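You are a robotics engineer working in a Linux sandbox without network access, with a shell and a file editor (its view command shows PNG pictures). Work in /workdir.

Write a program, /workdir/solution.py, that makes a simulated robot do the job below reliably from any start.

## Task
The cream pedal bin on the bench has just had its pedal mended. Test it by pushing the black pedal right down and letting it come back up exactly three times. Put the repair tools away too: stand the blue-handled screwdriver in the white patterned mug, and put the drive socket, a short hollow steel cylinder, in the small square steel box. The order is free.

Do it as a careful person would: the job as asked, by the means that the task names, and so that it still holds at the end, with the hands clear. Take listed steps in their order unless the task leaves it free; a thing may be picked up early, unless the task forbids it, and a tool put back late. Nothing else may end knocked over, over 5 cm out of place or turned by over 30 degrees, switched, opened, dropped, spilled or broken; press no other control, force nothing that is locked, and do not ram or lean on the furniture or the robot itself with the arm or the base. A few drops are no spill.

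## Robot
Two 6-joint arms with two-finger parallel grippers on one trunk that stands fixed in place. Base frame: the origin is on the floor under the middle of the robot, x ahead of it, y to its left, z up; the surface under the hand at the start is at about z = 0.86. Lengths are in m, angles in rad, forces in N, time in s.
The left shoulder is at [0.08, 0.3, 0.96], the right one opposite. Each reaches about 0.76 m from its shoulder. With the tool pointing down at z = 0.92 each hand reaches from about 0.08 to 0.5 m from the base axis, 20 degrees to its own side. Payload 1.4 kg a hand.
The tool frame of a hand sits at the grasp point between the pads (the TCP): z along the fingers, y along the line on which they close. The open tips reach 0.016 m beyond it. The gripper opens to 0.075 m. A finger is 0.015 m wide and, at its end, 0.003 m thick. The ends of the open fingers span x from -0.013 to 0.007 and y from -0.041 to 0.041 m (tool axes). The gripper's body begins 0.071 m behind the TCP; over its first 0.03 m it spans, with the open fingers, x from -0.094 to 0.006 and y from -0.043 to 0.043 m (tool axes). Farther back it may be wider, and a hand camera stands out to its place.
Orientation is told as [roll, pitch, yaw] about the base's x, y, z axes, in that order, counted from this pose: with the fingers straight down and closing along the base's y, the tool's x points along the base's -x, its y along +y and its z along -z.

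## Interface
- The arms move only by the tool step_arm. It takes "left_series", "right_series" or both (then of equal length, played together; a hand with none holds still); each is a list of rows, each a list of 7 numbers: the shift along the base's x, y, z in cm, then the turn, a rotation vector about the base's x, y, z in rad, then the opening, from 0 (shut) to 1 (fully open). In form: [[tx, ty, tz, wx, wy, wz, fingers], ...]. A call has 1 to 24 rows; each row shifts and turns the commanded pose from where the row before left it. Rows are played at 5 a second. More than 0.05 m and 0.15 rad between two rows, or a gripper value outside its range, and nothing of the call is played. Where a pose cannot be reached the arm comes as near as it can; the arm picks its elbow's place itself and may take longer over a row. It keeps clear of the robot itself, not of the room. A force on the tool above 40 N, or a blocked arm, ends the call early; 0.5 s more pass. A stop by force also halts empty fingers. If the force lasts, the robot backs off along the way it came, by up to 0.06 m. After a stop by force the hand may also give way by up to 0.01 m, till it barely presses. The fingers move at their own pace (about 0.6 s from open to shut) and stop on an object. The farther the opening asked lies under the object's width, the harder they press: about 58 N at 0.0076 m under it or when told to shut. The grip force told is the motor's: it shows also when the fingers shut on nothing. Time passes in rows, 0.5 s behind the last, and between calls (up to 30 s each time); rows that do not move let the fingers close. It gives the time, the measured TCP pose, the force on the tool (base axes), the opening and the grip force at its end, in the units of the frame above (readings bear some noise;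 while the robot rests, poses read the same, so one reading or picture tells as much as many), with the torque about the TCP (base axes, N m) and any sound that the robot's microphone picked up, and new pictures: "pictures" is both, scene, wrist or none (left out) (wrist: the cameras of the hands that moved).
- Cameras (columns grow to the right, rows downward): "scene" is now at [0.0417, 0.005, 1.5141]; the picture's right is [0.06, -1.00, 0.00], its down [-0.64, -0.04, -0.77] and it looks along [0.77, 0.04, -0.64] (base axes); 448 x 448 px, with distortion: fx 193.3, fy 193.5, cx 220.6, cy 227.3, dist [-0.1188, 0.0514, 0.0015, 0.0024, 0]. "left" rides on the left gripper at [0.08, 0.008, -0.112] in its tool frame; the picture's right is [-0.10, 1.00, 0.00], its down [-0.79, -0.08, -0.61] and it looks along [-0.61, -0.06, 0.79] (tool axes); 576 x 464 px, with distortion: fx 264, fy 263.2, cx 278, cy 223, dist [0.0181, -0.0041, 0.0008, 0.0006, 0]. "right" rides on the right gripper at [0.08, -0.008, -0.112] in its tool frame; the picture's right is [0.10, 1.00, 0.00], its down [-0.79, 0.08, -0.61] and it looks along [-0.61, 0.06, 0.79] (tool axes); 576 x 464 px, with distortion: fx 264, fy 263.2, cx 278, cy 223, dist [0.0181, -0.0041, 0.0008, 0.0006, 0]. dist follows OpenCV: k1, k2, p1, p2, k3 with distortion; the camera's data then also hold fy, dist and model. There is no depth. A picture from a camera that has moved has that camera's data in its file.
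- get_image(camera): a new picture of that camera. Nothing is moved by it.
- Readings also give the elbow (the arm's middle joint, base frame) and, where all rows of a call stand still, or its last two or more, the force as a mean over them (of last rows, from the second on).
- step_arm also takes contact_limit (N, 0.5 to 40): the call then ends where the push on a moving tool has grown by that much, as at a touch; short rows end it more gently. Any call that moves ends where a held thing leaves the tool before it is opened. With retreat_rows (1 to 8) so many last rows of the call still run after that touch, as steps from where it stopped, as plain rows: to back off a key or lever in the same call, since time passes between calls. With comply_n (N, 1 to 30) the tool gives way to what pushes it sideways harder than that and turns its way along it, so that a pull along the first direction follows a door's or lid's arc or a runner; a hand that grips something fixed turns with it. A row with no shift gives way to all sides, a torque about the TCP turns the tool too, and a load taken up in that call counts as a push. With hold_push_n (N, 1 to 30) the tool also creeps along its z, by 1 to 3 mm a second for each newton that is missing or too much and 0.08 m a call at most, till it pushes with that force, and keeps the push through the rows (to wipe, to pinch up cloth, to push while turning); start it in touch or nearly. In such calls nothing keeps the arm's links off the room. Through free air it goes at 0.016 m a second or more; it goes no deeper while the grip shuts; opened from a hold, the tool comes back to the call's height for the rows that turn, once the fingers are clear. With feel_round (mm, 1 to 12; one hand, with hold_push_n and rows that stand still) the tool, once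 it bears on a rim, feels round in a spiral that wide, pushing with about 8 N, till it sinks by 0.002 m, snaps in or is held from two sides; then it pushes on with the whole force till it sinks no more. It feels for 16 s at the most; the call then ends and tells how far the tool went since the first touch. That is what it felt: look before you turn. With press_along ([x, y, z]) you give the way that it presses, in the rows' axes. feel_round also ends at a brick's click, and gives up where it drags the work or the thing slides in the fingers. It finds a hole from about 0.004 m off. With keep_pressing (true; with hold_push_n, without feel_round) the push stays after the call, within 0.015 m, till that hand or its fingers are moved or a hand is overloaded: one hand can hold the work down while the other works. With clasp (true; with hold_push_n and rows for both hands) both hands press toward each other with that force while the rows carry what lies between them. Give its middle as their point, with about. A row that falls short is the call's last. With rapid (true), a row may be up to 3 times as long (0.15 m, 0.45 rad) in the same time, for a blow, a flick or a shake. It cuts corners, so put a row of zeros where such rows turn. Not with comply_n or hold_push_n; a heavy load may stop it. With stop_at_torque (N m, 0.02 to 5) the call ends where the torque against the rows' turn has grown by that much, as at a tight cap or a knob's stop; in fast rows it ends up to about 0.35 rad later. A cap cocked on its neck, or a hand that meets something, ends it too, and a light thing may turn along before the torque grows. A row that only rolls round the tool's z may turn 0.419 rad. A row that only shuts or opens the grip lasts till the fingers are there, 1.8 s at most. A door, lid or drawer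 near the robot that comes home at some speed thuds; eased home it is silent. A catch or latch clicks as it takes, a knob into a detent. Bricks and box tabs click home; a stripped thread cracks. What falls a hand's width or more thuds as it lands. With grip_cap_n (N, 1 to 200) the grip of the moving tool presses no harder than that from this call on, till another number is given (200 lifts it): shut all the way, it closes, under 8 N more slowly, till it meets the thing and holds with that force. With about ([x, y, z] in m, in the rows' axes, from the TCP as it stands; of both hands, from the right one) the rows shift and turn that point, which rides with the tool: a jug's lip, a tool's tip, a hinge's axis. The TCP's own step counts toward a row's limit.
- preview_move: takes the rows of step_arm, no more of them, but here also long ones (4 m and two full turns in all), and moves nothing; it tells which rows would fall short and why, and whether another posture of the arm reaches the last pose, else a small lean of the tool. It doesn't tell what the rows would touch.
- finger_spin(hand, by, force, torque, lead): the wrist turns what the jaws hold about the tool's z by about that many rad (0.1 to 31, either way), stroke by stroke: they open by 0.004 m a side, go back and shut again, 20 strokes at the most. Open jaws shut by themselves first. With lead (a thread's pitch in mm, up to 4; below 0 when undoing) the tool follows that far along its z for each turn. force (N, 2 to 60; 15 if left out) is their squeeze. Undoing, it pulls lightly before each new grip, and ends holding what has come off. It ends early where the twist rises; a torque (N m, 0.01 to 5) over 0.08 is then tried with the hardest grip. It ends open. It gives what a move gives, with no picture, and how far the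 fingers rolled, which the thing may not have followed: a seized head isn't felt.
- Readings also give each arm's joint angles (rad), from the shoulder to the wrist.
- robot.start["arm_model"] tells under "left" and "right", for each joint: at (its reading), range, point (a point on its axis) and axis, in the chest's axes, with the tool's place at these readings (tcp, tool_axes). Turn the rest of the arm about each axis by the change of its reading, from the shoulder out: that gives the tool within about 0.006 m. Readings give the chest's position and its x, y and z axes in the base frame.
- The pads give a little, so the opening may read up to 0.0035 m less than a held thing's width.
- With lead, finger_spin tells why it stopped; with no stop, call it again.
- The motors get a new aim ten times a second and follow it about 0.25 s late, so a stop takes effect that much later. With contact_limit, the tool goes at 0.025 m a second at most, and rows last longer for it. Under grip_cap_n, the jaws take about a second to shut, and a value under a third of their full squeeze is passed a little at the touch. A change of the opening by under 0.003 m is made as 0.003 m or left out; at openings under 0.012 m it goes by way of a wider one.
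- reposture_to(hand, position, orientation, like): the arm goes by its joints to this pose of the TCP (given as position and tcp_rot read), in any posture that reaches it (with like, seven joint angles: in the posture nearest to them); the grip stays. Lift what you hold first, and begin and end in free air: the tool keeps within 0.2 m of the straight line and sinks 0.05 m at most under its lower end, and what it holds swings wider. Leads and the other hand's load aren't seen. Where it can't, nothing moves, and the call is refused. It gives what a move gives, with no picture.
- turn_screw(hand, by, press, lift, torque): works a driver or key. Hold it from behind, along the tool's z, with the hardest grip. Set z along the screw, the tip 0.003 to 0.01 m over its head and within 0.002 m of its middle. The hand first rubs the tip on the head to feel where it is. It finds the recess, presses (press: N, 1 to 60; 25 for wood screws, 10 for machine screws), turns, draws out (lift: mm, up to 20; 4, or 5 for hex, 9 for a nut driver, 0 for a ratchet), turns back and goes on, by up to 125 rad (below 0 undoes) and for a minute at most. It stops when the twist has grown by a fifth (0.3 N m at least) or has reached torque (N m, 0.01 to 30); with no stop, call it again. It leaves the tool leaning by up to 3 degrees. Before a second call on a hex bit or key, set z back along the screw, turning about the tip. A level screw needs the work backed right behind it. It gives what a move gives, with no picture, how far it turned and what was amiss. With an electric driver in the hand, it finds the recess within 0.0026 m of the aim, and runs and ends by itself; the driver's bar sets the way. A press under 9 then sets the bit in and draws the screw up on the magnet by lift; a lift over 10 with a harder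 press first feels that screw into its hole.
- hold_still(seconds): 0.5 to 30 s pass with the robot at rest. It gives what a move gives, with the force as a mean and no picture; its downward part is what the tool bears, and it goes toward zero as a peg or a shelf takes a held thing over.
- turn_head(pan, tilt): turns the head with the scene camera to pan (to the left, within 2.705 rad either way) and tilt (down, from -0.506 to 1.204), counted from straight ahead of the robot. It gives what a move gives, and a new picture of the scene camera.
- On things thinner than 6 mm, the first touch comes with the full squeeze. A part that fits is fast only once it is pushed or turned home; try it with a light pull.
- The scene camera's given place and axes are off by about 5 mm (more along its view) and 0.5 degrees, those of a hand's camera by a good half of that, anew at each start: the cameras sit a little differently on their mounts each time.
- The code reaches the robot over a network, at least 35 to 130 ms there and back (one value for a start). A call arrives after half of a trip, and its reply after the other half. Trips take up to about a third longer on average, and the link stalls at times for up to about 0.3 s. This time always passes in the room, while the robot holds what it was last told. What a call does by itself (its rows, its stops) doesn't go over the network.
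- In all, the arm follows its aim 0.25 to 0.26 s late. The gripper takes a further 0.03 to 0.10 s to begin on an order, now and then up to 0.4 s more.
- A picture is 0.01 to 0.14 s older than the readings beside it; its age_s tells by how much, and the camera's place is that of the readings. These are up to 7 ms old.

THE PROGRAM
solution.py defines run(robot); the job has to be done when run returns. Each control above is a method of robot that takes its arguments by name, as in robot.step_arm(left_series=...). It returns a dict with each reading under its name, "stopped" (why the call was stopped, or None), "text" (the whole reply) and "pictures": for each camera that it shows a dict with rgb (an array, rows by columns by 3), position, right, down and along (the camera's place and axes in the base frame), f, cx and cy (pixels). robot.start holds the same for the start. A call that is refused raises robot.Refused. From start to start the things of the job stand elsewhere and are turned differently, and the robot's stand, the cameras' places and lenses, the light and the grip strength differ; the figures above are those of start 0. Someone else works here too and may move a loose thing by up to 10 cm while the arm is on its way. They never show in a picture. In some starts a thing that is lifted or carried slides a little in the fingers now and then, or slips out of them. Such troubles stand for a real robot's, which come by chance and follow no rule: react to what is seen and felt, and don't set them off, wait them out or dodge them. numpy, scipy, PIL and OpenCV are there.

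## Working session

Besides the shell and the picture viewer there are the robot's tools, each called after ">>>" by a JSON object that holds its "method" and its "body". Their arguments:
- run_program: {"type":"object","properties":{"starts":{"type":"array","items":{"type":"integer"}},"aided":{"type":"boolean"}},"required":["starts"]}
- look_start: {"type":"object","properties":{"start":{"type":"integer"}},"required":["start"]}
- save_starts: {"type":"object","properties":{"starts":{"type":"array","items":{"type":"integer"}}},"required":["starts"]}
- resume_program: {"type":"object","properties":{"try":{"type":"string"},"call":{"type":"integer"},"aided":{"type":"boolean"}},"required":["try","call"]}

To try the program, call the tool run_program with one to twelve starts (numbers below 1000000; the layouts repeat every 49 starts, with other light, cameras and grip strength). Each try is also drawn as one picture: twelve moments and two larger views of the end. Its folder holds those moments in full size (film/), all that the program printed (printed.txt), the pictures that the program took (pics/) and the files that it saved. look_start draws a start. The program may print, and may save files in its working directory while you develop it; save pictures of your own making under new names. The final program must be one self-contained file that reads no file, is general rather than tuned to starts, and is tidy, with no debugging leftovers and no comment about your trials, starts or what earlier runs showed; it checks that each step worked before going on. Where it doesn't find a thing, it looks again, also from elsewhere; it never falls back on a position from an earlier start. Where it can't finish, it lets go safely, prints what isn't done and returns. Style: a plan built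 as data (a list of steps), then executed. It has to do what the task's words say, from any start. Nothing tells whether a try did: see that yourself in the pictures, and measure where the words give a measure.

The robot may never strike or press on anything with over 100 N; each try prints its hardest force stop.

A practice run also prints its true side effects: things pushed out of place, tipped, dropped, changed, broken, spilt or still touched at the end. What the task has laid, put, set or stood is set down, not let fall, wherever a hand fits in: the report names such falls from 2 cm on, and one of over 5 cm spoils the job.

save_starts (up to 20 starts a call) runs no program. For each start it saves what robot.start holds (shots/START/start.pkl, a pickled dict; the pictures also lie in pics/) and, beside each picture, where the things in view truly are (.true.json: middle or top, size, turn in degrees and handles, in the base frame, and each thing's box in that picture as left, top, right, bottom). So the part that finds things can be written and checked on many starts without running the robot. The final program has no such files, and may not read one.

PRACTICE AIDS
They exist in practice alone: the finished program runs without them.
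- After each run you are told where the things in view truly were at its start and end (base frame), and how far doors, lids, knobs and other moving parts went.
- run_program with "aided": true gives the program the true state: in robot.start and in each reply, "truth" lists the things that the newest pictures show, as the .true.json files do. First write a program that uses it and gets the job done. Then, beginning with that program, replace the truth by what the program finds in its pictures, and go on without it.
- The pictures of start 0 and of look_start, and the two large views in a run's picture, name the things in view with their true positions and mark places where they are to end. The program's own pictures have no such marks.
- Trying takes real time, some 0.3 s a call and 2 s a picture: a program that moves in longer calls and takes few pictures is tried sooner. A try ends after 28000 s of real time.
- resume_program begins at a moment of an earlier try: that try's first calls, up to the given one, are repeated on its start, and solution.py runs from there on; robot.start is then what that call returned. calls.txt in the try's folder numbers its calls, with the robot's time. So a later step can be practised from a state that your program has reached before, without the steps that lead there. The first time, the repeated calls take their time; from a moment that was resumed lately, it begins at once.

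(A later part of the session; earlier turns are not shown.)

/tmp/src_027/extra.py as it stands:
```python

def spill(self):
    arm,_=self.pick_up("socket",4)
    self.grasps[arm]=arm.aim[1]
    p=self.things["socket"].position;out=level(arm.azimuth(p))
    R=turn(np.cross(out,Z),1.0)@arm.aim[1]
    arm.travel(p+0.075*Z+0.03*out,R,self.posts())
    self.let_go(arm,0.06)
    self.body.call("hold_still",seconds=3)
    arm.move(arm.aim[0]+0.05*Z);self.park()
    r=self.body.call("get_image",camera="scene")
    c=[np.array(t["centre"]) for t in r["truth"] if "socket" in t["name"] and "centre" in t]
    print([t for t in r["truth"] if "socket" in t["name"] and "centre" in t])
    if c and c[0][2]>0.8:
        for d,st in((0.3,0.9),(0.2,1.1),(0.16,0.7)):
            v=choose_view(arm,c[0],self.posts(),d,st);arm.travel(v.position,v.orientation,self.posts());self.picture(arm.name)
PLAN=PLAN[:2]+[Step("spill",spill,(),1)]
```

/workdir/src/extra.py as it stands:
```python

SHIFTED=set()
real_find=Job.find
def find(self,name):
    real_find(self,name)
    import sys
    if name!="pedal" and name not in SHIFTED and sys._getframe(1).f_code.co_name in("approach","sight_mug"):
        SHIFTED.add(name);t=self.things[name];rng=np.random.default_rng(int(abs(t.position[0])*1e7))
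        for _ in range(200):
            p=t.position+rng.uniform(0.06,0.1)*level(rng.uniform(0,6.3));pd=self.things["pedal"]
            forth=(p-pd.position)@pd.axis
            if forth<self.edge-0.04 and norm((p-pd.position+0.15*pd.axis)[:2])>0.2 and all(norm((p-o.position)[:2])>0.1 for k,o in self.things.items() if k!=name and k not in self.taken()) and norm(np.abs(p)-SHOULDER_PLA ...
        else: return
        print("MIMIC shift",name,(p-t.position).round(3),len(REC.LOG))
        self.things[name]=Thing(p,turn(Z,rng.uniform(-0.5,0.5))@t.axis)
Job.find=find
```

```bash
cd /workdir; cp -r src keep/src_046; rm -f src/extra.py; python build.py; cp solution.py keep/solution_clean1.py; sed -n 1,345p solution.py
```

```text
1352 lines
"""Put the socket and the screwdriver away, then test the bin's pedal three times.

The head camera finds the things roughly. The hand's camera then places each one
relative to the fingers, by fitting its known outline. Heights are found by touch.
PLAN, at the end of the file, lists the steps.
"""
from collections import namedtuple
from itertools import product

import cv2
import numpy as np
from scipy.spatial.transform import Rotation

# ---------------------------------------------------------------- geometry

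TABLE = 0.86
X, Y, Z = np.eye(3)
FINGERS_DOWN = np.diag([-1.0, 1.0, -1.0])

# An obstacle, as an upright cylinder. Where something may stick out of it, only the
# share `trust` of a sideways gap counts.
Post = namedtuple("Post", "x y radius top trust", defaults=[1.0])


class Trouble(Exception):
    """A step did not come out as expected."""


def norm(v):
    return np.linalg.norm(v, axis=-1)


def unit(v):
    return v / (norm(v)[..., None] + 1e-12)


def level(angle):
    """Horizontal unit vectors with these headings."""
    angle = np.asarray(angle, float)
    return np.stack([np.cos(angle), np.sin(angle), 0 * angle], -1)


def heading(v):
    return np.arctan2(v[..., 1], v[..., 0])


def turn(axis, angle=1.0):
    """Rotation matrices for the rotation vectors axis * angle."""
    vectors = np.asarray(axis, float) * np.asarray(angle, float)[..., None]
    return Rotation.from_rotvec(vectors.reshape(-1, 3)).as_matrix().reshape(vectors.shape + (3,))


def turn_between(first, second):
    """The rotation vector that takes one orientation to the other."""
    return Rotation.from_matrix(second @ first.T).as_rotvec()


def leaning(azimuth, tilt, roll=0.0):
    """Tool orientation with the fingers tilted from straight down toward an azimuth."""
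    return turn(Z, azimuth) @ turn(-Y, tilt) @ FINGERS_DOWN @ turn(Z, roll)


def grid(*ranges):
    """All combinations of the given values, one array for each range."""
    return [a.ravel() for a in np.meshgrid(*ranges, indexing="ij")]


def gap_to(posts, centres, radii):
    """Least distance from spheres to the posts."""
    gap = np.full(centres.shape[:-2], 1.0)
    for post in posts:
        side = (np.hypot(centres[..., 0] - post.x, centres[..., 1] - post.y) - post.radius - radii) * post.trust
        gap = np.minimum(gap, np.maximum(side, centres[..., 2] - post.top - radii).min(-1))
    return gap


# ---------------------------------------------------------------- the arms

SHOULDER_PLACE = np.array([0.06, 0.3, 0.96])
SHOULDER, UPPER_ARM, WRIST, HAND, HAND_OFFSET = 0.02, 0.264, 0.074, 0.1663, 0.044
FOREARM, FOREARM_BEND = np.hypot(0.245, 0.06), np.arctan2(0.06, 0.245)
JOINT_LOW = np.array([-2.583, -1.536, 0.035, -1.536, 0.035, -2.06])
JOINT_HIGH = np.array([3.019, 2.06, 3.054, 1.536, 3.107, 2.06])
LEAST_BEND = 0.3  # with a straighter elbow the arm no longer follows its command
STIFFNESS = np.array([80.0, 80.0, 80.0, 10.0, 10.0, 10.0])  # N m / rad
ARM_LAG, WRIST_LAG = 0.165, 0.075  # rad; a joint that lags by 0.2 counts as blocked
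PUSH = 18.5  # N
FULL_OPENING, EMPTY = 0.075, 0.012
FINGERTIP = np.array([0.0, 0.0, 0.015])
HAND_CAMERA = np.array([0.08, 0.0, -0.112])

# Spheres (x, y, z, radius) in the tool frame; a finger's y counts from its pad.
FINGER_SPHERES = np.array([[-0.002, 0.0, 0.009, 0.007], [-0.005, 0.002, -0.018, 0.009],
                           [-0.006, 0.008, -0.04, 0.012], [-0.03, 0.008, -0.045, 0.012],
                           [-0.005, 0.02, -0.06, 0.013], [-0.045, 0.02, -0.06, 0.013]])
BODY_SPHERES = np.array([[x, y, -0.09, 0.025] for x, y in product((-0.016, -0.044, -0.072), (-0.022, 0.022))]
                        + [[-0.044, 0, -0.125, 0.036], [-0.044, 0, -0.166, 0.04],
                           [0.035, 0, -0.12, 0.016], [*HAND_CAMERA, 0.02]])
NO_LOAD = np.zeros((0, 4))
LINK_RADII = np.array([0.055, 0.04, 0.045, 0.038])  # at the elbow, the forearm, the wrist and the wrist's outer motor


class Arm:
    """Kinematics of one arm, and its moves. `aim` mirrors the commanded pose."""

    def __init__(self, body, name):
        self.body, self.name = body, name
        self.side = 1.0 if name == "left" else -1.0
        self.base = SHOULDER_PLACE * [1, self.side, 1]
        self.aim = self.pose
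        self.grip = min(self.opening / FULL_OPENING, 1.0)
        self.load = NO_LOAD
        self.in_step = True

    @property
    def pose(self):
        state = self.body.state
        turned = Rotation.from_euler("xyz", state[self.name + "_tcp_rot"]).as_matrix()
        return np.array(state[self.name + "_position"]), turned @ FINGERS_DOWN

    @property
    def opening(self):
        return self.body.state[self.name + "_opening"]

    @property
    def lowest_tip(self):
        position, orientation = self.pose
        return position[2] + min(orientation[2] @ corner for corner in product(
            (-0.008, 0.006), (-self.opening / 2, self.opening / 2), (0.016,)))

    def azimuth(self, point):
        return heading(point - self.base)

    def forward(self, q):
        """Tool position and orientation, and the middles of the spheres that cover the arm."""
        q = np.asarray(q, float)
        out = level(-self.side * q[..., 0])
        across = np.cross(Z, out)

        def along(angle):
            return np.sin(angle)[..., None] * out + np.cos(angle)[..., None] * Z

        pitch = q[..., 1] + q[..., 2] + q[..., 3]
        elbow = self.base + SHOULDER * out + UPPER_ARM * along(q[..., 1])
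        wrist = elbow + FOREARM * along(q[..., 1] + q[..., 2] - FOREARM_BEND)
        yaw, roll = self.side * (q[..., 4:5] - np.pi / 2), -self.side * q[..., 5:6]
        z = np.cos(yaw) * along(pitch) + np.sin(yaw) * across
        y = np.cos(yaw) * across - np.sin(yaw) * along(pitch)
        x = along(pitch + np.pi / 2)
        links = np.stack([elbow, (elbow + wrist) / 2, wrist, wrist + WRIST * along(pitch) - 0.07 * x], -2)
        x, y = np.cos(roll) * x + np.sin(roll) * y, np.cos(roll) * y - np.sin(roll) * x
        position = wrist + WRIST * along(pitch) + HAND * z + HAND_OFFSET * x
        return position, np.stack([x, y, z], -1), links

    def inverse(self, position, orientation):
        """Joint angles, and how far they stay from their limits (below 0: out of reach)."""
        x, z = orientation[..., 0], orientation[..., 2]
        centre = position - HAND * z - HAND_OFFSET * x - self.base
        out = level(heading(centre))
        across = np.cross(Z, out)
        yaw = np.arcsin(np.clip((z * across).sum(-1), -1, 1))
        pitch = (np.arctan2((z * out).sum(-1), z[..., 2]) + np.pi / 2) % (2 * np.pi) - np.pi / 2
        sin, cos = np.sin(pitch), np.cos(pitch)
        far, high = (centre * out).sum(-1) - SHOULDER - WRIST * sin, centre[..., 2] - WRIST * cos
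        fold = (far ** 2 + high ** 2 - UPPER_ARM ** 2 - FOREARM ** 2) / (2 * UPPER_ARM * FOREARM)
        spare = np.where(fold < 1, np.arccos(np.clip(fold, -1, 1)), 1 - fold) - LEAST_BEND
        bend = LEAST_BEND + np.maximum(spare, 0)
        lift = np.arctan2(far, high) - np.arctan2(FOREARM * np.sin(bend), UPPER_ARM + FOREARM * np.cos(bend))
        ahead = sin[..., None] * out + cos[..., None] * Z
        x0 = cos[..., None] * out - sin[..., None] * Z
        y0 = np.cos(yaw)[..., None] * across - np.sin(yaw)[..., None] * ahead
        roll = np.arctan2((x * y0).sum(-1), (x * x0).sum(-1))
        q = np.stack([-self.side * heading(centre), lift, bend + FOREARM_BEND, pitch - lift - bend - FOREARM_BEND,
                      np.pi / 2 + self.side * yaw, -self.side * roll], -1)
        return q, np.minimum(spare, np.minimum(q - JOINT_LOW, JOINT_HIGH - q).min(-1))

    def torques(self, q, force):
        """Joint torques that make the fingertips push with this force."""
        nudged = np.asarray(q)[..., None, :] + 1e-4 * np.vstack([np.zeros(6), np.eye(6)])
        position, orientation, _ = self.forward(nudged)
        tips = position + orientation @ FINGERTIP
        return ((tips[..., 1:, :] - tips[..., :1, :]) @ force) / 1e-4

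    def clearance(self, q, posts, opening=None, load=None, at_work=False):
        """Least gap to the bench and the posts. At work, fingers and load may touch the bench."""
        position, orientation, links = self.forward(q)
        finger = FINGER_SPHERES + [0, (self.grip * FULL_OPENING if opening is None else opening) / 2, 0, 0]
        spheres = np.vstack([BODY_SPHERES, finger, finger * [1, -1, 1, 1], self.load if load is None else load])
        hand = position[..., None, :] + spheres[:, :3] @ np.swapaxes(orientation, -1, -2)
        centres, radii = np.concatenate([links, hand], -2), np.r_[LINK_RADII, spheres[:, 3]]
        height = (centres[..., 2] - TABLE - radii)[..., :len(LINK_RADII) + len(BODY_SPHERES) if at_work else None]
        return np.minimum(gap_to(posts, centres, radii), height.min(-1))

    def rows(self, poses):
        """step_arm rows that lead from the commanded pose through the given ones."""
        poses = [self.aim] + list(poses)
        return [[*map(float, (b[0] - a[0]) * 100), *map(float, turn_between(a[1], b[1])), float(self.grip)]
                for a, b in zip(poses, poses[1:])]

    def play(self, poses):
        self.body.play({self: poses})

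    def straight(self, position, orientation=None, step=0.03):
        """Poses along a straight line from the commanded pose, drawn in where the line is out of reach."""
        start, turned = self.aim
        swing = np.zeros(3) if orientation is None else turn_between(turned, orientation)
        count = int(max(norm(position - start) / step, norm(swing) / 0.12)) + 1
        shares = np.arange(1, count + 1) / count
        q = self.inverse(start + np.outer(shares, position - start), turn(swing, shares) @ turned)[0]
        return list(zip(*self.forward(q.clip(JOINT_LOW, JOINT_HIGH))[:2]))

    def swing(self, corners, step=0.045):
        """Poses along straight joint moves from the commanded pose through the corners."""
        corners = [self.inverse(*self.aim)[0], *corners]
        fine = np.vstack([np.linspace(a, b, 80) for a, b in zip(corners, corners[1:])])
        position, orientation, _ = self.forward(fine)
        turned = Rotation.from_matrix(orientation[1:] @ np.swapaxes(orientation[:-1], 1, 2)).magnitude()
        effort = np.r_[0, np.cumsum(np.maximum(norm(np.diff(position, axis=0)) / step, turned / (3 * step)))]
        marks = np.linspace(0, effort[-1], int(effort[-1]) + 2)[1:]
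        q = np.stack([np.interp(marks, effort, angles) for angles in fine.T], -1)
        return list(zip(*self.forward(q)[:2]))

    def route(self, goal, posts):
        """Corners of a short joint path that keeps clear, and low while something is held."""
        start = self.inverse(*self.aim)[0]
        random = np.random.default_rng(0)
        spread = random.random((400, 1, 1)) * [0.3, 0.6, 0.6, 0.6, 0.2, 0.3]
        vias = start + (goal - start) * np.array([[0.2], [0.8]]) + spread * random.normal(size=(400, 2, 6))
        corners = np.concatenate([np.tile(start, (400, 1, 1)), vias.clip(JOINT_LOW + 0.05, JOINT_HIGH - 0.05),
                                  np.tile(goal, (400, 1, 1))], 1)
        corners[0, 1:3] = start + (goal - start) * np.array([[0.2], [0.8]])
        paths = np.concatenate([np.linspace(corners[:, k], corners[:, k + 1], n, axis=1)
                                for k, n in enumerate((6, 14, 6))], 1)
        gaps = self.clearance(paths, posts)
        position, orientation, _ = self.forward(paths)
        travelled = norm(np.diff(position, axis=1)).cumsum(1)
        ends = np.minimum(gaps[:, :1] + 0.3 * travelled, gaps[:, -1:] + 0.3 * (travelled[:, -1:] - travelled))
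        squeeze = np.maximum(np.minimum(ends, 0.04) - gaps[:, 1:], 0).max(1)
        astray = (norm(self.inverse(position, orientation)[0] - paths) > 0.01).any(1) | (position[..., 0] < 0).any(1)
        cost = norm(np.diff(paths, axis=1)).sum(1) + 2 * travelled[:, -1] + 150 * squeeze + 100 * astray
        cost += 10 * position[..., 2].mean(1) * bool(len(self.load))
        best = cost.argmin()
        if gaps[best].min() < min(gaps[0, 0], gaps[0, -1], 0.015) - 0.008:
            raise Trouble(f"the {self.name} arm finds no clear way")
        return corners[best, 1:]

    def travel(self, position, orientation, posts):
        """Go through free air to a pose, and come to rest there."""
        goal, room = self.inverse(position, orientation)
        if room < 0:
            raise Trouble(f"the {self.name} arm cannot reach there")
        self.get_in_step()
        poses = self.swing(self.route(goal, posts), 0.035 if len(self.load) else 0.045)
        self.play(poses + poses[-1:])

    def move(self, position, orientation=None, step=0.03):
        self.play(self.straight(position, orientation, step))

    def glide(self, position, orientation, step=0.02):
        """Go straight to a pose nearby. The joints are soft, so the command keeps its lead over the reading."""
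        poses = self.straight(position + self.aim[0] - self.pose[0], orientation, step)
        self.play(poses + poses[-1:])

    def settle(self, position, across):
        """Shift the command until the reading lies on the line through a position along `across`."""
        for _ in range(2):
            error = np.cross(across, np.cross(position - self.pose[0], across))
            if norm(error) > 0.003:
                self.move(self.aim[0] + error * min(1.0, 0.015 / norm(error)))

    def lower(self, goal, down, early, late):
        """Go down until the tool stops following, and ease off. It may meet something from `early` before
        the goal on, and goes no farther than `late` beyond it. Gives whether it has met something."""
        lost = 0.0
        while (left := (goal - self.pose[0]) @ down) > -late:
            stride = 0.006 if lost else np.clip(left - 0.6 * early, 0.006, 0.03)
            self.move(self.aim[0] + stride * down, step=max(stride / 3.9, 0.0035))
            missed = stride - left + (goal - self.pose[0]) @ down
            stuck, lost = lost > 0, lost + missed if missed > 0.4 * stride else 0.0
            if stuck and lost > (0.009 if left < early else 0.03):  # stiff joints may take that long to start
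                self.move(self.aim[0] - (lost - 0.003) * down)
                if left > early:
                    raise Trouble(f"the {self.name} hand is stopped {left:.3f} m too high")
                return True
        return False

    def bear_down(self, depth, effort):
        """From a touch, push something down by a depth and keep it there, in one call. The command leads the joints
        by what they give. The push leans outward to spare the wrist, which may lag far only while the call lasts."""
        position, orientation = self.pose
        rows = np.arange(1, 25)
        depths = depth * np.interp(rows, [0, 5, 10, 16], [0, 0.1, 0.4, 1])
        way = self.inverse(position - depths[:, None] * Z, orientation)[0]
        gives = self.torques(way, 0.27 * level(-self.side * way[0, 0]) - Z) / STIFFNESS  # rad for each newton
        force = effort * min(PUSH, ARM_LAG / np.abs(gives[-1, :3]).max())
        held = min(0.4 * force, WRIST_LAG / np.abs(gives[-1, 3:]).max())
        forces = np.interp(rows, [0, 5, 16, 19, 24], [0, 0.65 * force, force, force, held])
        self.play(list(zip(*self.forward(way + forces[:, None] * gives)[:2])))

        self.grip = opening / FULL_OPENING
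        self.play([self.aim] * 2)

    def get_in_step(self):
        """After a stop the commanded pose is known only roughly; in free air, set it anew."""
        if not self.in_step:
            position, orientation = self.pose
            angles = Rotation.from_matrix(orientation @ FINGERS_DOWN).as_euler("xyz")
            self.body.call("reposture_to", hand=self.name, position=position.tolist(), orientation=angles.tolist())
            self.aim, self.in_step = (position, orientation), True


class Body:
    """The link to the robot, with its latest readings."""

    def __init__(self, robot):
        self.robot, self.state, self.sounds = robot, dict(robot.start), ""
        self.arms = [Arm(self, "left"), Arm(self, "right")]

    def call(self, control, **arguments):
        try:
            reply = getattr(self.robot, control)(**arguments)
        except self.robot.Refused as refusal:
            raise Trouble(f"{control} was refused: {refusal}") from None
        self.state.update(reply)
        self.sounds += str(reply.get("heard") or "")
        return reply

    def play(self, moves):
        """Lead each of the given arms through its list of poses, all at once."""
        for first in range(0, max(map(len, moves.values())), 24):
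            count = min(24, max(map(len, moves.values())) - first)
            parts = {arm: (poses + poses[-1:] * (first + count))[first:first + count] for arm, poses in moves.items()}
            reply = self.call("step_arm", **{arm.name + "_series": arm.rows(poses) for arm, poses in parts.items()})
            for arm, poses in parts.items():
                arm.aim = arm.pose if reply["stopped"] else poses[-1]
                arm.in_step &= not reply["stopped"]
            if reply["stopped"]:
                raise Trouble(reply["stopped"])
            if any(len(arm.load) and arm.opening < EMPTY for arm in self.arms):
                raise Trouble("the tool has slipped out of the fingers")


# ---------------------------------------------------------------- choosing poses
```

```bash
cd /workdir; sed -n 345,870p solution.py
```

```text
# position: the socket's middle, the screwdriver's grip point, the middle of the pedal's top, the foot
# of mug and box. axis: the socket's own, toward the screwdriver's tip, from the bin to its pedal.
Thing = namedtuple("Thing", "position axis")
Choice = namedtuple("Choice", "cost arm position orientation")

HOME_OF = {"socket": "box", "screwdriver": "mug"}
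TIP_REACH = 0.133  # from the screwdriver's grip point
GRIP_PLACES = {"socket": [0.0], "screwdriver": [-0.015, -0.003, 0.009, 0.043]}
MUG_HEIGHT, MUG_FLOOR, HANDLE_REACH, BOX_FLOOR = 0.105, 0.006, 0.082, 0.003
BIN_SETBACK, PEDAL_TRAVEL = 0.15, 0.026
HOVER, WORK_OPENING = 0.09, 0.05


def standing(thing):
    return abs(thing.axis[2]) > 0.7


def spheres_of(name, thing):
    """Spheres that cover a tool."""
    stations = {"socket": [(0, 0.018)],
                "screwdriver": [(-0.025, 0.015), (0, 0.015), (0.03, 0.014), (0.06, 0.01), (0.095, 0.005),
                                (TIP_REACH - 0.004, 0.004)]}[name]
    return np.array([[*(thing.position + along * thing.axis), radius] for along, radius in stations])


def posts_of(things, without=()):
    """The things on the bench as obstacles. The mug's handle may point any way."""
    posts = []
    for name, thing in things.items():
        x, y, z = thing.position
        if name == "pedal":
            posts.append(Post(*(thing.position - BIN_SETBACK * thing.axis)[:2], 0.125, TABLE + 0.39))
        if name in without:
            continue
        if name == "pedal":
            posts += [Post(*(thing.position + k * np.cross(Z, thing.axis))[:2], 0.026, z) for k in (-0.023, 0, 0.023)]
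        elif name == "mug":
            posts.append(Post(x, y, 0.043, TABLE + MUG_HEIGHT, 0.5))
        elif name == "box":
            posts.append(Post(x, y, 0.04, TABLE + 0.025, 0.8))
        else:
            posts += [Post(x, y, radius, z + radius) for x, y, z, radius in spheres_of(name, thing)]
    return posts


def in_hand(thing, position, orientation):
    """A thing as seen from a tool pose."""
    return Thing((thing.position - position) @ orientation, thing.axis @ orientation)


def way_out(orientation):
    """The direction in which a hand backs away from the bench: up and along its fingers."""
    return unit(Z - orientation[..., 2])


def reach_cost(arm, waypoints, orientations, posts, opening=WORK_OPENING, load=NO_LOAD):
    """How cramped the arm is at the worst waypoint, for each orientation; inf where it will not do.
    The spheres are generous, so a slight overlap serves as a last resort."""
    q, room = arm.inverse(np.stack(np.broadcast_arrays(*waypoints)), orientations)
    room, gap = room.min(0), np.full(len(orientations), -1.0)
    reached = room > 0.03
    gap[reached] = arm.clearance(q[:, reached], posts, opening, load, at_work=True).min(0)
    twist = 0.5 * np.abs(q[0, :, 4] - np.pi / 2) + 0.1 * np.abs(q[0, :, 5])
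    squeeze = np.interp(gap, [-0.011, 0, 0.012, 0.03], [25, 5, 1.4, 0], left=np.inf)
    return 8 * np.maximum(0.22 - room, 0) + squeeze + twist


def cheapest(arm, costs, positions, orientations):
    best = np.argmin(costs)
    return Choice(costs[best], arm, np.broadcast_to(positions, (len(costs), 3))[best], orientations[best])


def best_of(choices):
    return min(choices, key=lambda choice: choice.cost)


def grasp_orientations(headings, pitches, banks):
    """Tool x toward the heading, banked about that line, pitched about the closing line."""
    return turn(Z, headings + np.pi) @ turn(X, banks) @ turn(-Y, pitches) @ FINGERS_DOWN


def grasp_points(positions, orientations):
    """Where the TCP goes: it lies a little off the middle of the pads. A leaning hand takes hold nearer its
    tips, which keeps its camera off the bench."""
    return positions + (0.0055 + 0.014 * (1 + orientations[..., 2:, 2])) * Z + orientations[..., 0] * [0.005, 0.005, 0]


def grasp_cost(arm, positions, orientations, posts):
    points = grasp_points(positions, orientations)
    waypoints = [points, points + HOVER * way_out(orientations), points + 0.05 * Z]
    bank, tilt = orientations[:, 2, 1], 1 + orientations[:, 2, 2]
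    return reach_cost(arm, waypoints, orientations, posts) + 15 * bank ** 2 + 2 * tilt


def into_box(arm, hold, orientation, things):
    """The tool pose that sets the socket, held at this orientation, on the floor of the box."""
    box = things["box"]
    spins, tilts = grid(np.arange(0, 2 * np.pi, 0.15), [0, -0.15, 0.15, -0.3, 0.3])
    orientations = turn(Z, spins) @ orientation @ turn(Y, tilts)
    positions = box.position + (BOX_FLOOR + 0.015) * Z - orientations @ hold.position
    costs = reach_cost(arm, [positions, positions + HOVER * way_out(orientations), positions + 0.05 * Z],
                       orientations, posts_of(things, ("socket", "box")), 0.04)
    diagonal = np.cos(4 * (heading(orientations[..., 1]) - heading(box.axis)))
    return cheapest(arm, costs + 6 * np.abs(tilts) + 0.1 * diagonal, positions, orientations)


def into_mug(arm, hold, _, things):
    """The tool pose that stands the screwdriver on its tip in the mug. The tip has to be on the camera's side,
    so the camera comes down beside the mug, and has to pass its handle."""
    if hold.axis[0] < 0:
        return Choice(np.inf, arm, None, None)
    mug = things["mug"]
    out = level(arm.azimuth(mug.position))
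    spins, leans, shifts = grid(np.arange(0, 2 * np.pi, 0.1), np.linspace(-0.3, 0.3, 7), [0.004, 0.014])
    upright = Rotation.align_vectors([-Z], [hold.axis])[0].as_matrix()
    orientations = turn(np.cross(Z, out), leans) @ turn(Z, spins) @ upright
    down = orientations @ hold.axis
    tips = mug.position + (MUG_FLOOR + 0.05) * Z - shifts[:, None] * out + 0.05 * down
    positions = tips - orientations @ (hold.position + TIP_REACH * hold.axis)
    waypoints = [positions, positions - 0.06 * down, positions - 0.16 * down, positions - 0.06 * orientations[..., 2]]
    costs = reach_cost(arm, waypoints, orientations, posts_of(things, ("screwdriver",)))
    past_handle = norm((positions + orientations @ HAND_CAMERA - mug.position)[:, :2]) - HANDLE_REACH
    costs += np.interp(past_handle, [0.029, 0.037], [5, 0], left=np.inf)
    return cheapest(arm, costs + 25 * leans ** 2 + 60 * shifts, positions, orientations)


INTO = {"socket": into_box, "screwdriver": into_mug}


def choose_grasp(arms, name, things, detour):
    """The best grasp, and whether the tool can go straight home from it. A grasp that only serves
    to set the tool down elsewhere costs a detour more."""
    thing, posts, choices = things[name], posts_of(things, (name,)), []
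    if standing(thing):
        pitches = np.r_[np.arange(0.0, 0.9, 0.07), np.arange(0.89, 1.1, 0.03)]
        groups = [(np.arange(0, 2 * np.pi, 0.1), pitch, 0.0) for pitch in pitches]
    else:
        flips = np.arange(0, 2 * np.pi, np.pi / 2 if name == "socket" else np.pi)
        groups = [(heading(thing.axis) + flip, pitch, np.linspace(-0.6, 0.6, 13))
                  for flip, pitch in product(flips, np.arange(-0.45, 0.95, 0.15))]
    for arm, group, along in product(arms, groups, GRIP_PLACES[name]):
        orientations, centre = grasp_orientations(*grid(*group)), thing.position + along * thing.axis
        grasp = cheapest(arm, grasp_cost(arm, centre, orientations, posts) + 30 * abs(along),
                         grasp_points(centre, orientations), orientations)
        if np.isfinite(grasp.cost):
            home = INTO[name](arm, in_hand(thing, grasp.position, grasp.orientation), grasp.orientation, things)
            choices += [(grasp._replace(cost=grasp.cost + home.cost + 40 * grasp.orientation[2, 1] ** 2), True),
                        (grasp._replace(cost=grasp.cost + detour), False)]
    if not choices:
        raise Trouble(f"no hand can grasp the {name}")
    return min(choices, key=lambda choice: choice[0].cost)


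def choose_relay(arms, arm, name, hold, orientation, things, edge):
    """Where to set a tool down so that it can be taken again and brought home: on the strip between the pedal
    and the edge of the bench, which lies `edge` in front of it, and sideways no farther out than tool and home."""
    thing, home, pedal = things[name], things[HOME_OF[name]], things["pedal"]
    taker, across = min(arms, key=lambda other: norm(home.position - other.base)), np.cross(Z, pedal.axis)
    bounds = (np.array([thing.position, home.position, pedal.position]) - pedal.position) @ across
    sides, forths, spins = grid(np.linspace(bounds.min(), bounds.max(), 9), np.linspace(0.03, edge - 0.065, 6),
                                np.arange(0, 2 * np.pi, 0.2))
    spots = pedal.position + sides[:, None] * across + forths[:, None] * pedal.axis
    spots[:, 2] = thing.position[2]
    orientations = turn(Z, spins) @ orientation
    positions, posts = spots - orientations @ hold.position, posts_of(things, (name,))
    costs = reach_cost(arm, [positions, positions + HOVER * way_out(orientations), positions + 0.05 * Z],
                       orientations, posts, load=spheres_of(name, hold))
    free, retakes = np.isfinite(costs), []
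    if standing(thing):
        headings, options = taker.azimuth(spots[free]) + np.pi, product((0.2, 0.5, 0.8), [0.0])
    else:
        headings = heading(orientations[free] @ hold.axis)
        options = product(np.arange(-0.45, 0.35, 0.15), (0, -0.15, 0.15, -0.3, 0.3))
    for pitch, bank in options:
        model = grasp_orientations(0.0, pitch, 0.0)
        held = in_hand(Thing(0 * X, Z if standing(thing) else X), grasp_points(0 * X, model), model)
        onward = INTO[name](taker, held, model, things).cost
        retakes.append(grasp_cost(taker, spots[free], grasp_orientations(headings, pitch, bank), posts)
                       + 40 * bank ** 2 + min(onward, 10))
    costs[free] += np.minimum(np.min(retakes, 0), 20)
    return cheapest(arm, costs + 3 * norm(spots - thing.position), positions, orientations)


def choose_press(arms, things):
    """The tool pose on the pedal that lets a soft arm push hardest while keeping clear of the bin."""
    pedal, choices = things["pedal"], []
    for arm in arms:
        azimuth = arm.azimuth(pedal.position)
        swerves, tilts, rolls = grid(np.linspace(-0.4, 0.4, 5), np.arange(0.3, 1.3, 0.04), [-1.6, -1.3, 1.3, 1.6])
        orientations = leaning(azimuth + swerves, tilts, rolls)
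        positions = pedal.position + 0.005 * pedal.axis + 0.004 * Z - orientations @ FINGERTIP
        waypoints = [positions, positions + HOVER * way_out(orientations), positions - (PEDAL_TRAVEL + 0.005) * Z]
        costs = reach_cost(arm, waypoints, orientations, posts_of(things, ("pedal",)), 0.0)
        lags = np.abs(arm.torques(arm.inverse(positions, orientations)[0], -Z) / STIFFNESS)
        costs += 400 * lags[:, :3].max(1) + 100 * lags[:, 3:].max(1)
        choices.append(cheapest(arm, costs, positions, orientations))
    return best_of(choices)


def choose_view(arm, point, posts, distance, steepness, near=None):
    """A pose from which the hand's camera has a clear sight of a point, looking down at about that slope."""
    swerves, tilts, rolls, sides, farther = grid(np.linspace(-0.9, 0.9, 7), np.arange(0.1, 1.3, 0.15),
                                                 np.linspace(-1.2, 1.2, 5), [-0.6, 0, 0.6], [1.0, 1.3, 1.7])
    orientations = leaning(arm.azimuth(point) + swerves, tilts, rolls)
    sights = (orientations @ unit(np.stack([0 * sides - 0.38, sides, 0 * sides + 1], -1))[..., None])[..., 0]
    positions = point - (distance * farther)[:, None] * sights - orientations @ HAND_CAMERA
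    q, room = arm.inverse(positions, orientations)
    gap = arm.clearance(q, posts)
    costs = 4 * np.abs(np.arcsin(-sights[:, 2]) - steepness) + 2 * farther + 0.3 * np.abs(q[:, 5])
    costs += 0.5 * np.abs(q[:, 4] - np.pi / 2) + 60 * np.maximum(0.05 - gap, 0)
    costs += (9 if len(arm.load) else -1) * (sides == 0)  # a held tool hides the middle of the picture
    if near is not None:
        costs += 8 * norm(positions - near.position) + norm(q - arm.inverse(near.position, near.orientation)[0])
    return cheapest(arm, np.where((room > 0.1) & (gap > 0.025), costs, np.inf), positions, orientations)


# ---------------------------------------------------------------- seeing

# edges: pairs of end points; normals: of the two faces at each edge; cues: (colour, weight, points that have it);
# axis: the thing's own; yaws and pitch: how finely to search; good: the least score of a find;
# twins: shifts and turns that look much alike.
Shape = namedtuple("Shape", "edges normals cues axis yaws pitch good twins", defaults=[()])
Fit = namedtuple("Fit", "score position orientation shape")

# How far height and lean may be off, the heights to search at, the places to try at each, the finest blur in pixels.
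Style = namedtuple("Style", "height lean levels seeds blur")
FROM_HEAD = Style(0.001, 0.003, [0.0], 6, 0.6)
FROM_HAND = Style(0.007, 0.04, [-0.012, 0.0, 0.012], 2, 1.0)
AT_A_STRETCH = Style(0.02, 0.04, [-0.005, 0.025], 2, 1.0)
FOLLOWING = Style(0.005, 0.025, [0.0], 3, 1.0)


def circle(radius, count, height=0.0):
    return radius * level(np.arange(count) * 2 * np.pi / count) + height * Z


def block(xs, ys, zs):
    return np.stack(grid(xs, ys, zs), -1)


def plate(half_x, half_y, corner):
    """A rectangle with rounded corners."""
    arcs = corner * level((np.arange(4)[:, None] + np.linspace(0, 1, 4)) * np.pi / 2)
    return (arcs + (np.sign(circle(1, 8)[1::2]) * [half_x - corner, half_y - corner, 0])[:, None]).reshape(-1, 3)


def solid(section, profile, piece, offset=(0, 0, 0)):
    """Short edges of a body whose section is scaled along a profile of (height, scale), with their faces' normals."""
    rings = np.array([scale * section + height * Z for height, scale in profile]) + offset
    onward = np.roll(rings, -1, 1)
    faces = unit(np.cross((onward - rings)[1:] + (onward - rings)[:-1], np.diff(rings, axis=0)))
    ends = [(rings[1:-1], onward[1:-1]), (rings[:-1], rings[1:])]
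    sides = [(faces[:-1], faces[1:]), (faces, np.roll(faces, 1, 1))]
    ends, sides = (np.vstack([np.stack(pair, 2).reshape(-1, 2, 3) for pair in pairs]) for pairs in (ends, sides))
    cuts = [np.linspace(a, b, int(norm(b - a) / piece + 0.8) + 1) for a, b in ends]
    edges = np.vstack([np.stack([cut[:-1], cut[1:]], 1) for cut in cuts])
    return edges, np.repeat(sides, [len(cut) - 1 for cut in cuts], 0)


def marking(ring, normals):
    """The edges of a closed line drawn on a surface. Their short normals make them count as creases."""
    return np.stack([ring, np.roll(ring, -1, 0)], 1), 0.5 * np.stack([normals + 0 * ring] * 2, 1)


def joined(*solids, orientation=np.eye(3)):
    return [np.vstack(parts) @ orientation.T for parts in zip(*solids)]


ROUND, LYING, UPTURNED = circle(1.0, 28), turn(Y, np.pi / 2), turn(Y, np.pi)
SOCKET_PROFILE = [(-0.015, 0.0129), (-0.015, 0.013), (0.015, 0.0135), (0.015, 0.0134)]
HANDLE_PROFILE = [(-0.038, 0.0059), (-0.038, 0.006), (-0.027, 0.0137), (0.022, 0.0137), (0.043, 0.0088),
< truncated lines 273-287 >
...    Shape(*joined(*SOCKET, orientation=LYING),
                     [("dull", 1.0, block([-0.011, 0, 0.011], [-0.008, 0, 0.008], 0)),
                      ("bench", 1.0, circle(0.031, 14))], X, 12, 0.005, 0.3, [(0.0, np.pi)])],
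    "screwdriver": [Shape(*joined(solid(ROUND, HANDLE_PROFILE, 0.005), orientation=LYING),
                          [("blue", 1.0, block(np.linspace(-0.028, 0.052, 7), [-0.004, 0.004], 0)),
                           ("bench", 0.5, block(np.linspace(-0.03, 0.07, 4), [-0.028, 0.028], 0)),
                           ("blue", 1.0, block([-0.021, -0.015], np.linspace(-0.024, 0.024, 13), 0)),
                           ("blue", -1.0, block([0.039, 0.045], np.linspace(-0.024, 0.024, 13), 0))],
                          X, 24, 0.008, 0.22, [(0.024, np.pi)])],
    "box": [Shape(*solid(circle(1.0, 8)[1::2], BOX_PROFILE, 0.006),
                  [("steel", 1.0, block([-0.024, 0, 0.024], [-0.024, 0, 0.024], [0.008, 0.02])),
                   ("bench", 0.7, circle(0.07, 14, 0.012))], X, 1, 0.008, 0.18, [(0.0, np.pi / 4)])],
    "mug": [Shape(*solid(ROUND, MUG_PROFILE, 0.009),
                  [("pale", 1.0, np.vstack([circle(0.028, 9, MUG_HEIGHT), circle(0.012, 3, MUG_HEIGHT)])),
                   ("patterned", 0.8, circle(0.004, 4, 0.025)), ("wood", 0.25, circle(0.075, 14))],
                  Z, 1, 0.008, 0.16)],
    "pedal": [Shape(*joined(solid(plate(0.0245, 0.0475, 0.012), PEDAL_PROFILE, 0.005),
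                            solid(circle(1.0, 48), BIN_PROFILE, 0.02, -BIN_SETBACK * X)),
                    [("dark", 1.0, block([-0.012, 0.012], np.linspace(-0.036, 0.036, 4), -0.003)),
                     ("pale", 1.0, block(-0.06, [-0.06, 0, 0.06], [0.0, 0.03, 0.08, 0.15])),
                     ("bench", 0.5, block([0.03, 0.07], [-0.08, 0.08], -0.044))], X, 24, 0.012, 0.2)],
}
REST = {"socket": 0.015, "screwdriver": 0.0125, "box": 0.0, "mug": 0.0, "pedal": 0.044}


def ramp(values, low, high):
    """-1 at low and beyond, 1 at high and beyond."""
    return np.clip(2 * (values - low) / (high - low) - 1, -1, 1)


def placed(points, positions, orientations):
    return positions[:, None] + points.reshape(-1, 3) @ orientations.swapaxes(1, 2)


class View:
    """A picture without lens distortion. Its colours count from those of the bench's wood,
    as they are given, or else as they show within reach of a point."""

    def __init__(self, picture, around, reach, hidden, wood=None):
        height, width = picture["rgb"].shape[:2]
        lens = np.array([[picture["f"], 0, picture["cx"]], [0, picture["fy"], picture["cy"]], [0, 0, 1]])
        straight = lens + np.outer([30, 30, 0], Z)
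        sources = cv2.initUndistortRectifyMap(lens, np.array(picture["dist"], float), None, straight,
                                              (width + 60, height + 60), cv2.CV_32FC1)
        self.origin = np.array(picture["position"])
        self.projection = (straight @ np.array([picture[axis] for axis in ("right", "down", "along")])).T
        self.seen = cv2.remap(np.ones((height, width), np.float32), *sources, cv2.INTER_NEAREST)
        self.colours, self.grains = {}, {}
        self.hide(hidden)
        image = cv2.remap(picture["rgb"].astype(np.float32), *sources, cv2.INTER_LINEAR, None, cv2.BORDER_REPLICATE)
        red, green, blue = np.log(image + 6).transpose(2, 0, 1)
        self.tones = np.dstack([(red + 2 * green + blue) / 4, blue - red, green - (red + blue) / 2])
        self.tones[..., 1:] = cv2.GaussianBlur(self.tones[..., 1:], (0, 0), 0.8)
        self.wood = self.wood_tones(around * [1, 1, 0] + TABLE * Z, reach) if wood is None else wood
        self.tones -= self.wood
        self.colours = self.judge_colours(picture["f"] * 0.034 / norm(around - self.origin))

    def project(self, points):
        scaled = (points - self.origin) @ self.projection
        return (scaled[..., :2] / np.maximum(scaled[..., 2:], 0.01)).clip(-9999, 9999).astype(np.float32)

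    def sample(self, image, points):
        return cv2.remap(image, self.project(points.reshape(-1, *points.shape[-2:])), None, cv2.INTER_LINEAR)

    def hide(self, bodies):
        """Disregard what lies within the outline of each set of points."""
        for corners, image in product(bodies, [self.seen, *self.colours.values(), *self.grains.values()]):
            cv2.fillConvexPoly(image, cv2.convexHull(self.project(corners).astype(np.int32)), 0)

    def wood_tones(self, around, reach):
        spots = around + np.array([circle(share * reach, 30) for share in np.linspace(0.3, 1.0, 10)])
        tones = self.sample(self.tones, spots)[self.sample(self.seen, spots) > 0.9]
        if len(tones) < 10:
            raise Trouble("the bench is out of sight")
        tones = tones[tones[:, 0] >= np.percentile(tones[:, 0], 90) - 0.8]
        return np.median(tones[tones[:, 1] <= np.percentile(tones[:, 1], 60)], 0)

    def judge_colours(self, patch):
        """For each colour a map from -1 (not it) to 1 (it); 0 where nothing is seen. A pattern has black and
        white within a patch of so many pixels."""
        light, cool, leafy = self.tones.transpose(2, 0, 1)
        plain = ramp(np.abs(leafy + 0.03), 0.22, 0.12)
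        near = np.ones((2 * round(patch) + 1,) * 2, np.uint8)
        darkest, lightest = cv2.erode(light * self.seen, near), cv2.dilate(light, near)
        matt = cv2.morphologyEx(light - cool, cv2.MORPH_OPEN, np.ones((2 * round(patch / 6) + 1,) * 2, np.uint8))
        tests = {"patterned": [ramp(darkest, -0.35, -0.9), ramp(lightest, -0.7, -0.3)],
                 "black": [ramp(light, -0.2, -1.3)],
                 "dull": [ramp(matt, 0.0, -0.4), ramp(cool, 0.75, 0.55), plain],
                 "dark": [ramp(light - cool, -0.25, -0.6), ramp(light, 0.1, -0.15), ramp(cool, -0.05, 0.1)],
                 "blue": [ramp(cool, 0.25, 0.75), plain],
                 "steel": [ramp(cool, 0.08, 0.24), ramp(cool, 0.75, 0.55), ramp(light, 0.15, -0.1).clip(0), plain],
                 "pale": [ramp(cool, 0.04, 0.17), ramp(light, -0.5, -0.15), plain],
                 "wood": [ramp(np.abs(cool), 0.22, 0.1), ramp(light, -1.2, -0.7), plain],
                 "bench": [ramp(light - 2 * cool, -0.9, -0.45), ramp(leafy + cool / 2, -0.22, -0.13), plain]}
        return {colour: np.min(maps, 0) * self.seen for colour, maps in tests.items()}

    def grain(self, blur):
        """Where the picture has edges, and how they run (as cosine and sine of twice their angle)."""
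        if blur not in self.grains:
            down, right = np.gradient(blur * cv2.GaussianBlur(self.tones[..., :2], (0, 0), blur), axis=(0, 1))
            parts = np.stack([down ** 2 - right ** 2, -2 * down * right, down ** 2 + right ** 2], 2).sum(-1)
            parts = cv2.GaussianBlur(parts, (0, 0), 0.6 * blur)
            strength = np.sqrt(parts[..., 2:]) + 1e-4
            self.grains[blur] = parts[..., :2] * self.seen[..., None] / (strength * (strength + 0.06))
        return self.grains[blur]

    def share(self, colour, points):
        """The share of the points that show a colour."""
        return (self.sample(self.colours[colour], points) > 0.1).mean()

    def window(self, point, reach):
        """Points on a square round a point, face on."""
        sight, steps = unit(point - self.origin), np.linspace(-reach, reach, 25)
        across = unit(np.cross(sight, Z))
        return point + steps[:, None, None] * across + steps[:, None] * np.cross(across, sight)

    def colour_score(self, shape, positions, orientations):
        scores = [self.sample(self.colours[colour], placed(points, positions, orientations)).mean(1)
                  for colour, _, points in shape.cues]
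        return np.average(scores, 0, [weight for _, weight, _ in shape.cues])

    def outline(self, shape, position, orientation):
        """The edges that show from here: creases of faces in sight, and the silhouette."""
        sights = (self.origin - position) @ orientation - shape.edges.mean(1)
        facing = (shape.normals * sights[:, None]).sum(-1) > 0
        crease = shape.normals.prod(1).sum(-1) < 0.5
        return shape.edges[np.where(crease, facing.any(1), facing[:, 0] != facing[:, 1])]

    def edge_score(self, edges, positions, orientations, blur):
        ends = self.project(placed(edges, positions, orientations))
        first, second = ends[:, ::2], ends[:, 1::2]
        (right, down), length = (second - first).transpose(2, 0, 1), norm(second - first) + 1e-3
        grain = cv2.remap(self.grain(blur), (first + second) / 2, None, cv2.INTER_LINEAR)
        agreement = (grain[..., 0] * (right ** 2 - down ** 2) + grain[..., 1] * 2 * right * down) / length ** 2
        return np.average(agreement, 1, length / norm(edges[:, 1] - edges[:, 0]))

    def refine(self, seed, style):
        """Shift and turn a shape until it fits best, by drawing ever closer samples.
        Height is varied along the line of sight, which leaves the shape in place in the picture."""
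        shape, sight = seed.shape, unit(seed.position - self.origin)
        shifts = np.array([X, Y, sight / max(abs(sight[2]), 0.4)])
        doubt = np.array([1.0, 1.0, style.height, style.lean, style.lean, 9.0])
        scatter = np.diag(np.square([*[0.7 * shape.pitch] * 2, *doubt[2:5], np.pi / max(shape.yaws, 8)]))
        random, middle = np.random.default_rng(0), np.zeros(6)
        for blur in (3, 3, 3, 2, 2, 2, 1.4, 1.4, 1.4, 1, 1, 1, 1):
            samples = np.vstack([middle, random.multivariate_normal(middle, scatter, 120)])
            positions = seed.position + samples[:, :3] @ shifts
            orientations = turn(samples[:, 3:] * [1, 1, 0]) @ turn(Z, samples[:, 5]) @ seed.orientation
            edges = self.outline(shape, positions[0], orientations[0])
            sharp = self.edge_score(edges, positions, orientations, blur * style.blur)
            coloured = self.colour_score(shape, positions, orientations)
            best = np.argsort(0.004 * np.square(samples / doubt).sum(1) - sharp - 0.5 * coloured)[:15]
            scatter = 0.3 * scatter + 0.7 * (samples[best] - middle).T @ (samples[best] - middle) / len(best)
            middle = samples[best].mean(0)
        return Fit(sharp[best[0]] * max(coloured[best[0]], 0), positions[best[0]], orientations[best[0]], shape)

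    def seeds(self, shape, style, around, reach):
        """The places, well apart and within an arm's length, that suit the shape best at a first glance."""
        steps = np.arange(-reach, reach, shape.pitch)
        spots = block(steps, steps, 0.0)
        spots = around + spots[(norm(spots) < reach) & (norm(np.abs(around + spots) - SHOULDER_PLACE) < 0.82)]
        if not len(spots):
            return
        parts, tries = np.array_split(spots, len(spots) // 20000 + 1), []
        for yaw in turn(Z, np.arange(shape.yaws) * 2 * np.pi / shape.yaws):
            coloured = np.hstack([self.colour_score(shape, part, yaw[None]) for part in parts])
            likely = np.argsort(-coloured)[:2500 // min(shape.yaws, 8)]
            edges = self.outline(shape, spots[likely[0]], yaw)
            scores = coloured[likely] + 2 * self.edge_score(edges, spots[likely], yaw[None], 2 * style.blur)
            tries.append((scores, spots[likely], np.tile(yaw, (len(likely), 1, 1))))
        scores, spots, yaws = map(np.concatenate, zip(*tries))
        for _ in range(style.seeds):
            best = scores.argmax()
            if scores[best] > 0.3:
                yield Fit(scores[best], spots[best], yaws[best], shape)
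            scores[norm(spots - spots[best]) < 0.025] = 0

    def fits(self, shapes, style, around, reach, hint=None):
        """Good fits of the shapes within reach of a point, the best first. A hint is a Thing to try as well.
        Fits count less if they point against it, lean, or lie much higher or lower than the point.
        To a sagging hand, things seem a little higher than they are."""
        def merit(fit):
            against = bool(hint) and hint.axis @ fit.orientation @ fit.shape.axis < -0.7
            rise = ((fit.position - around)[2] - style.height) / (0.02 + 5 * style.height)
            lean = norm(fit.orientation[:2, 2]) / 0.25
            return fit.score * np.exp(-0.45 * against - rise ** 2 - lean ** 2)

        seeds = [seed for shape, height in product(shapes, style.levels)
                 for seed in self.seeds(shape, style, around + height * Z, reach)]
        seeds += [Fit(0, position + shift * orientation[:, 0], turn(Z, angle) @ orientation, shape)
                  for _, position, orientation, shape in seeds for shift, angle in shape.twins]
        seeds += [Fit(0, hint.position, turn(Z, heading(hint.axis)), shape) for shape in shapes if hint]
        fits = [self.refine(seed, style) for seed in seeds]
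        return sorted([fit for fit in fits if fit.score >= fit.shape.good], key=merit, reverse=True)


BALL = unit(block([-1, 0, 1], [-1, 0, 1], [-1, 0, 1]))


def capsule(centres, radii):
    return (np.array(centres)[:, None] + np.reshape(radii, (-1, 1, 1)) * BALL).reshape(-1, 3)


def hand_outline(arm):
    """Corners of the fingers, of the gripper's body and of what it holds."""
    position, orientation = arm.pose
    finger = np.vstack([block([-0.013, 0.006], [0, 0.003], 0.016), block([-0.06, 0.008], [0, 0.033], -0.06)])
    finger += arm.opening / 2 * Y
    parts = [finger, finger * [1, -1, 1], block([-0.09, 0.01], [-0.058, 0.058], [-0.068, -0.13])]
    return [position + corners @ orientation.T for corners in parts]


def load_outline(arm):
    position, orientation = arm.pose
    centres = position + arm.load[:, :3] @ orientation.T
    return [capsule(centres[k:k + 2], arm.load[k:k + 2, 3] + 0.003) for k in range(len(centres))]


def arm_outline(arm):
    position, orientation = arm.pose
    elbow, _, wrist, motor = arm.forward(arm.inverse(position, orientation)[0])[2]
    hand = position + BODY_SPHERES[:, :3] @ orientation.T
    parts = [([arm.base, elbow], 0.055), ([elbow, wrist], 0.05), ([wrist, motor, hand[7]], 0.045),
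             (hand[:8], 0.03), (hand[8:], 0.02)]
    return [capsule(*part) for part in parts] + hand_outline(arm) + load_outline(arm)


def off_limits(pedal, edge):
    """Corners of where no loose thing can show: the bin, its pedal, and what lies beyond the edge of the bench."""
    parts = [np.vstack([circle(0.122, 16, -0.04), circle(0.135, 16, 0.31)]) - BIN_SETBACK * X,
             plate(0.026, 0.05, 0.01), block([edge + 0.012, edge + 0.35], [-0.7, 0.7], -REST["pedal"])]
    return [pedal.position + corners @ turn(Z, heading(pedal.axis)).T for corners in parts]


def front_edge(view, pedal):
    """How far in front of the pedal the lit top of the bench ends."""
    forths = np.arange(0.08, 0.5, 0.005)
    spots = block(forths, np.linspace(-0.4, 0.4, 40), TABLE) @ turn(Z, heading(pedal.axis)).T
    spots = spots.reshape(len(forths), -1, 3) + pedal.position * [1, 1, 0]
    light, seen = view.sample(view.tones, spots)[..., 0], view.sample(view.seen, spots) > 0.9
```

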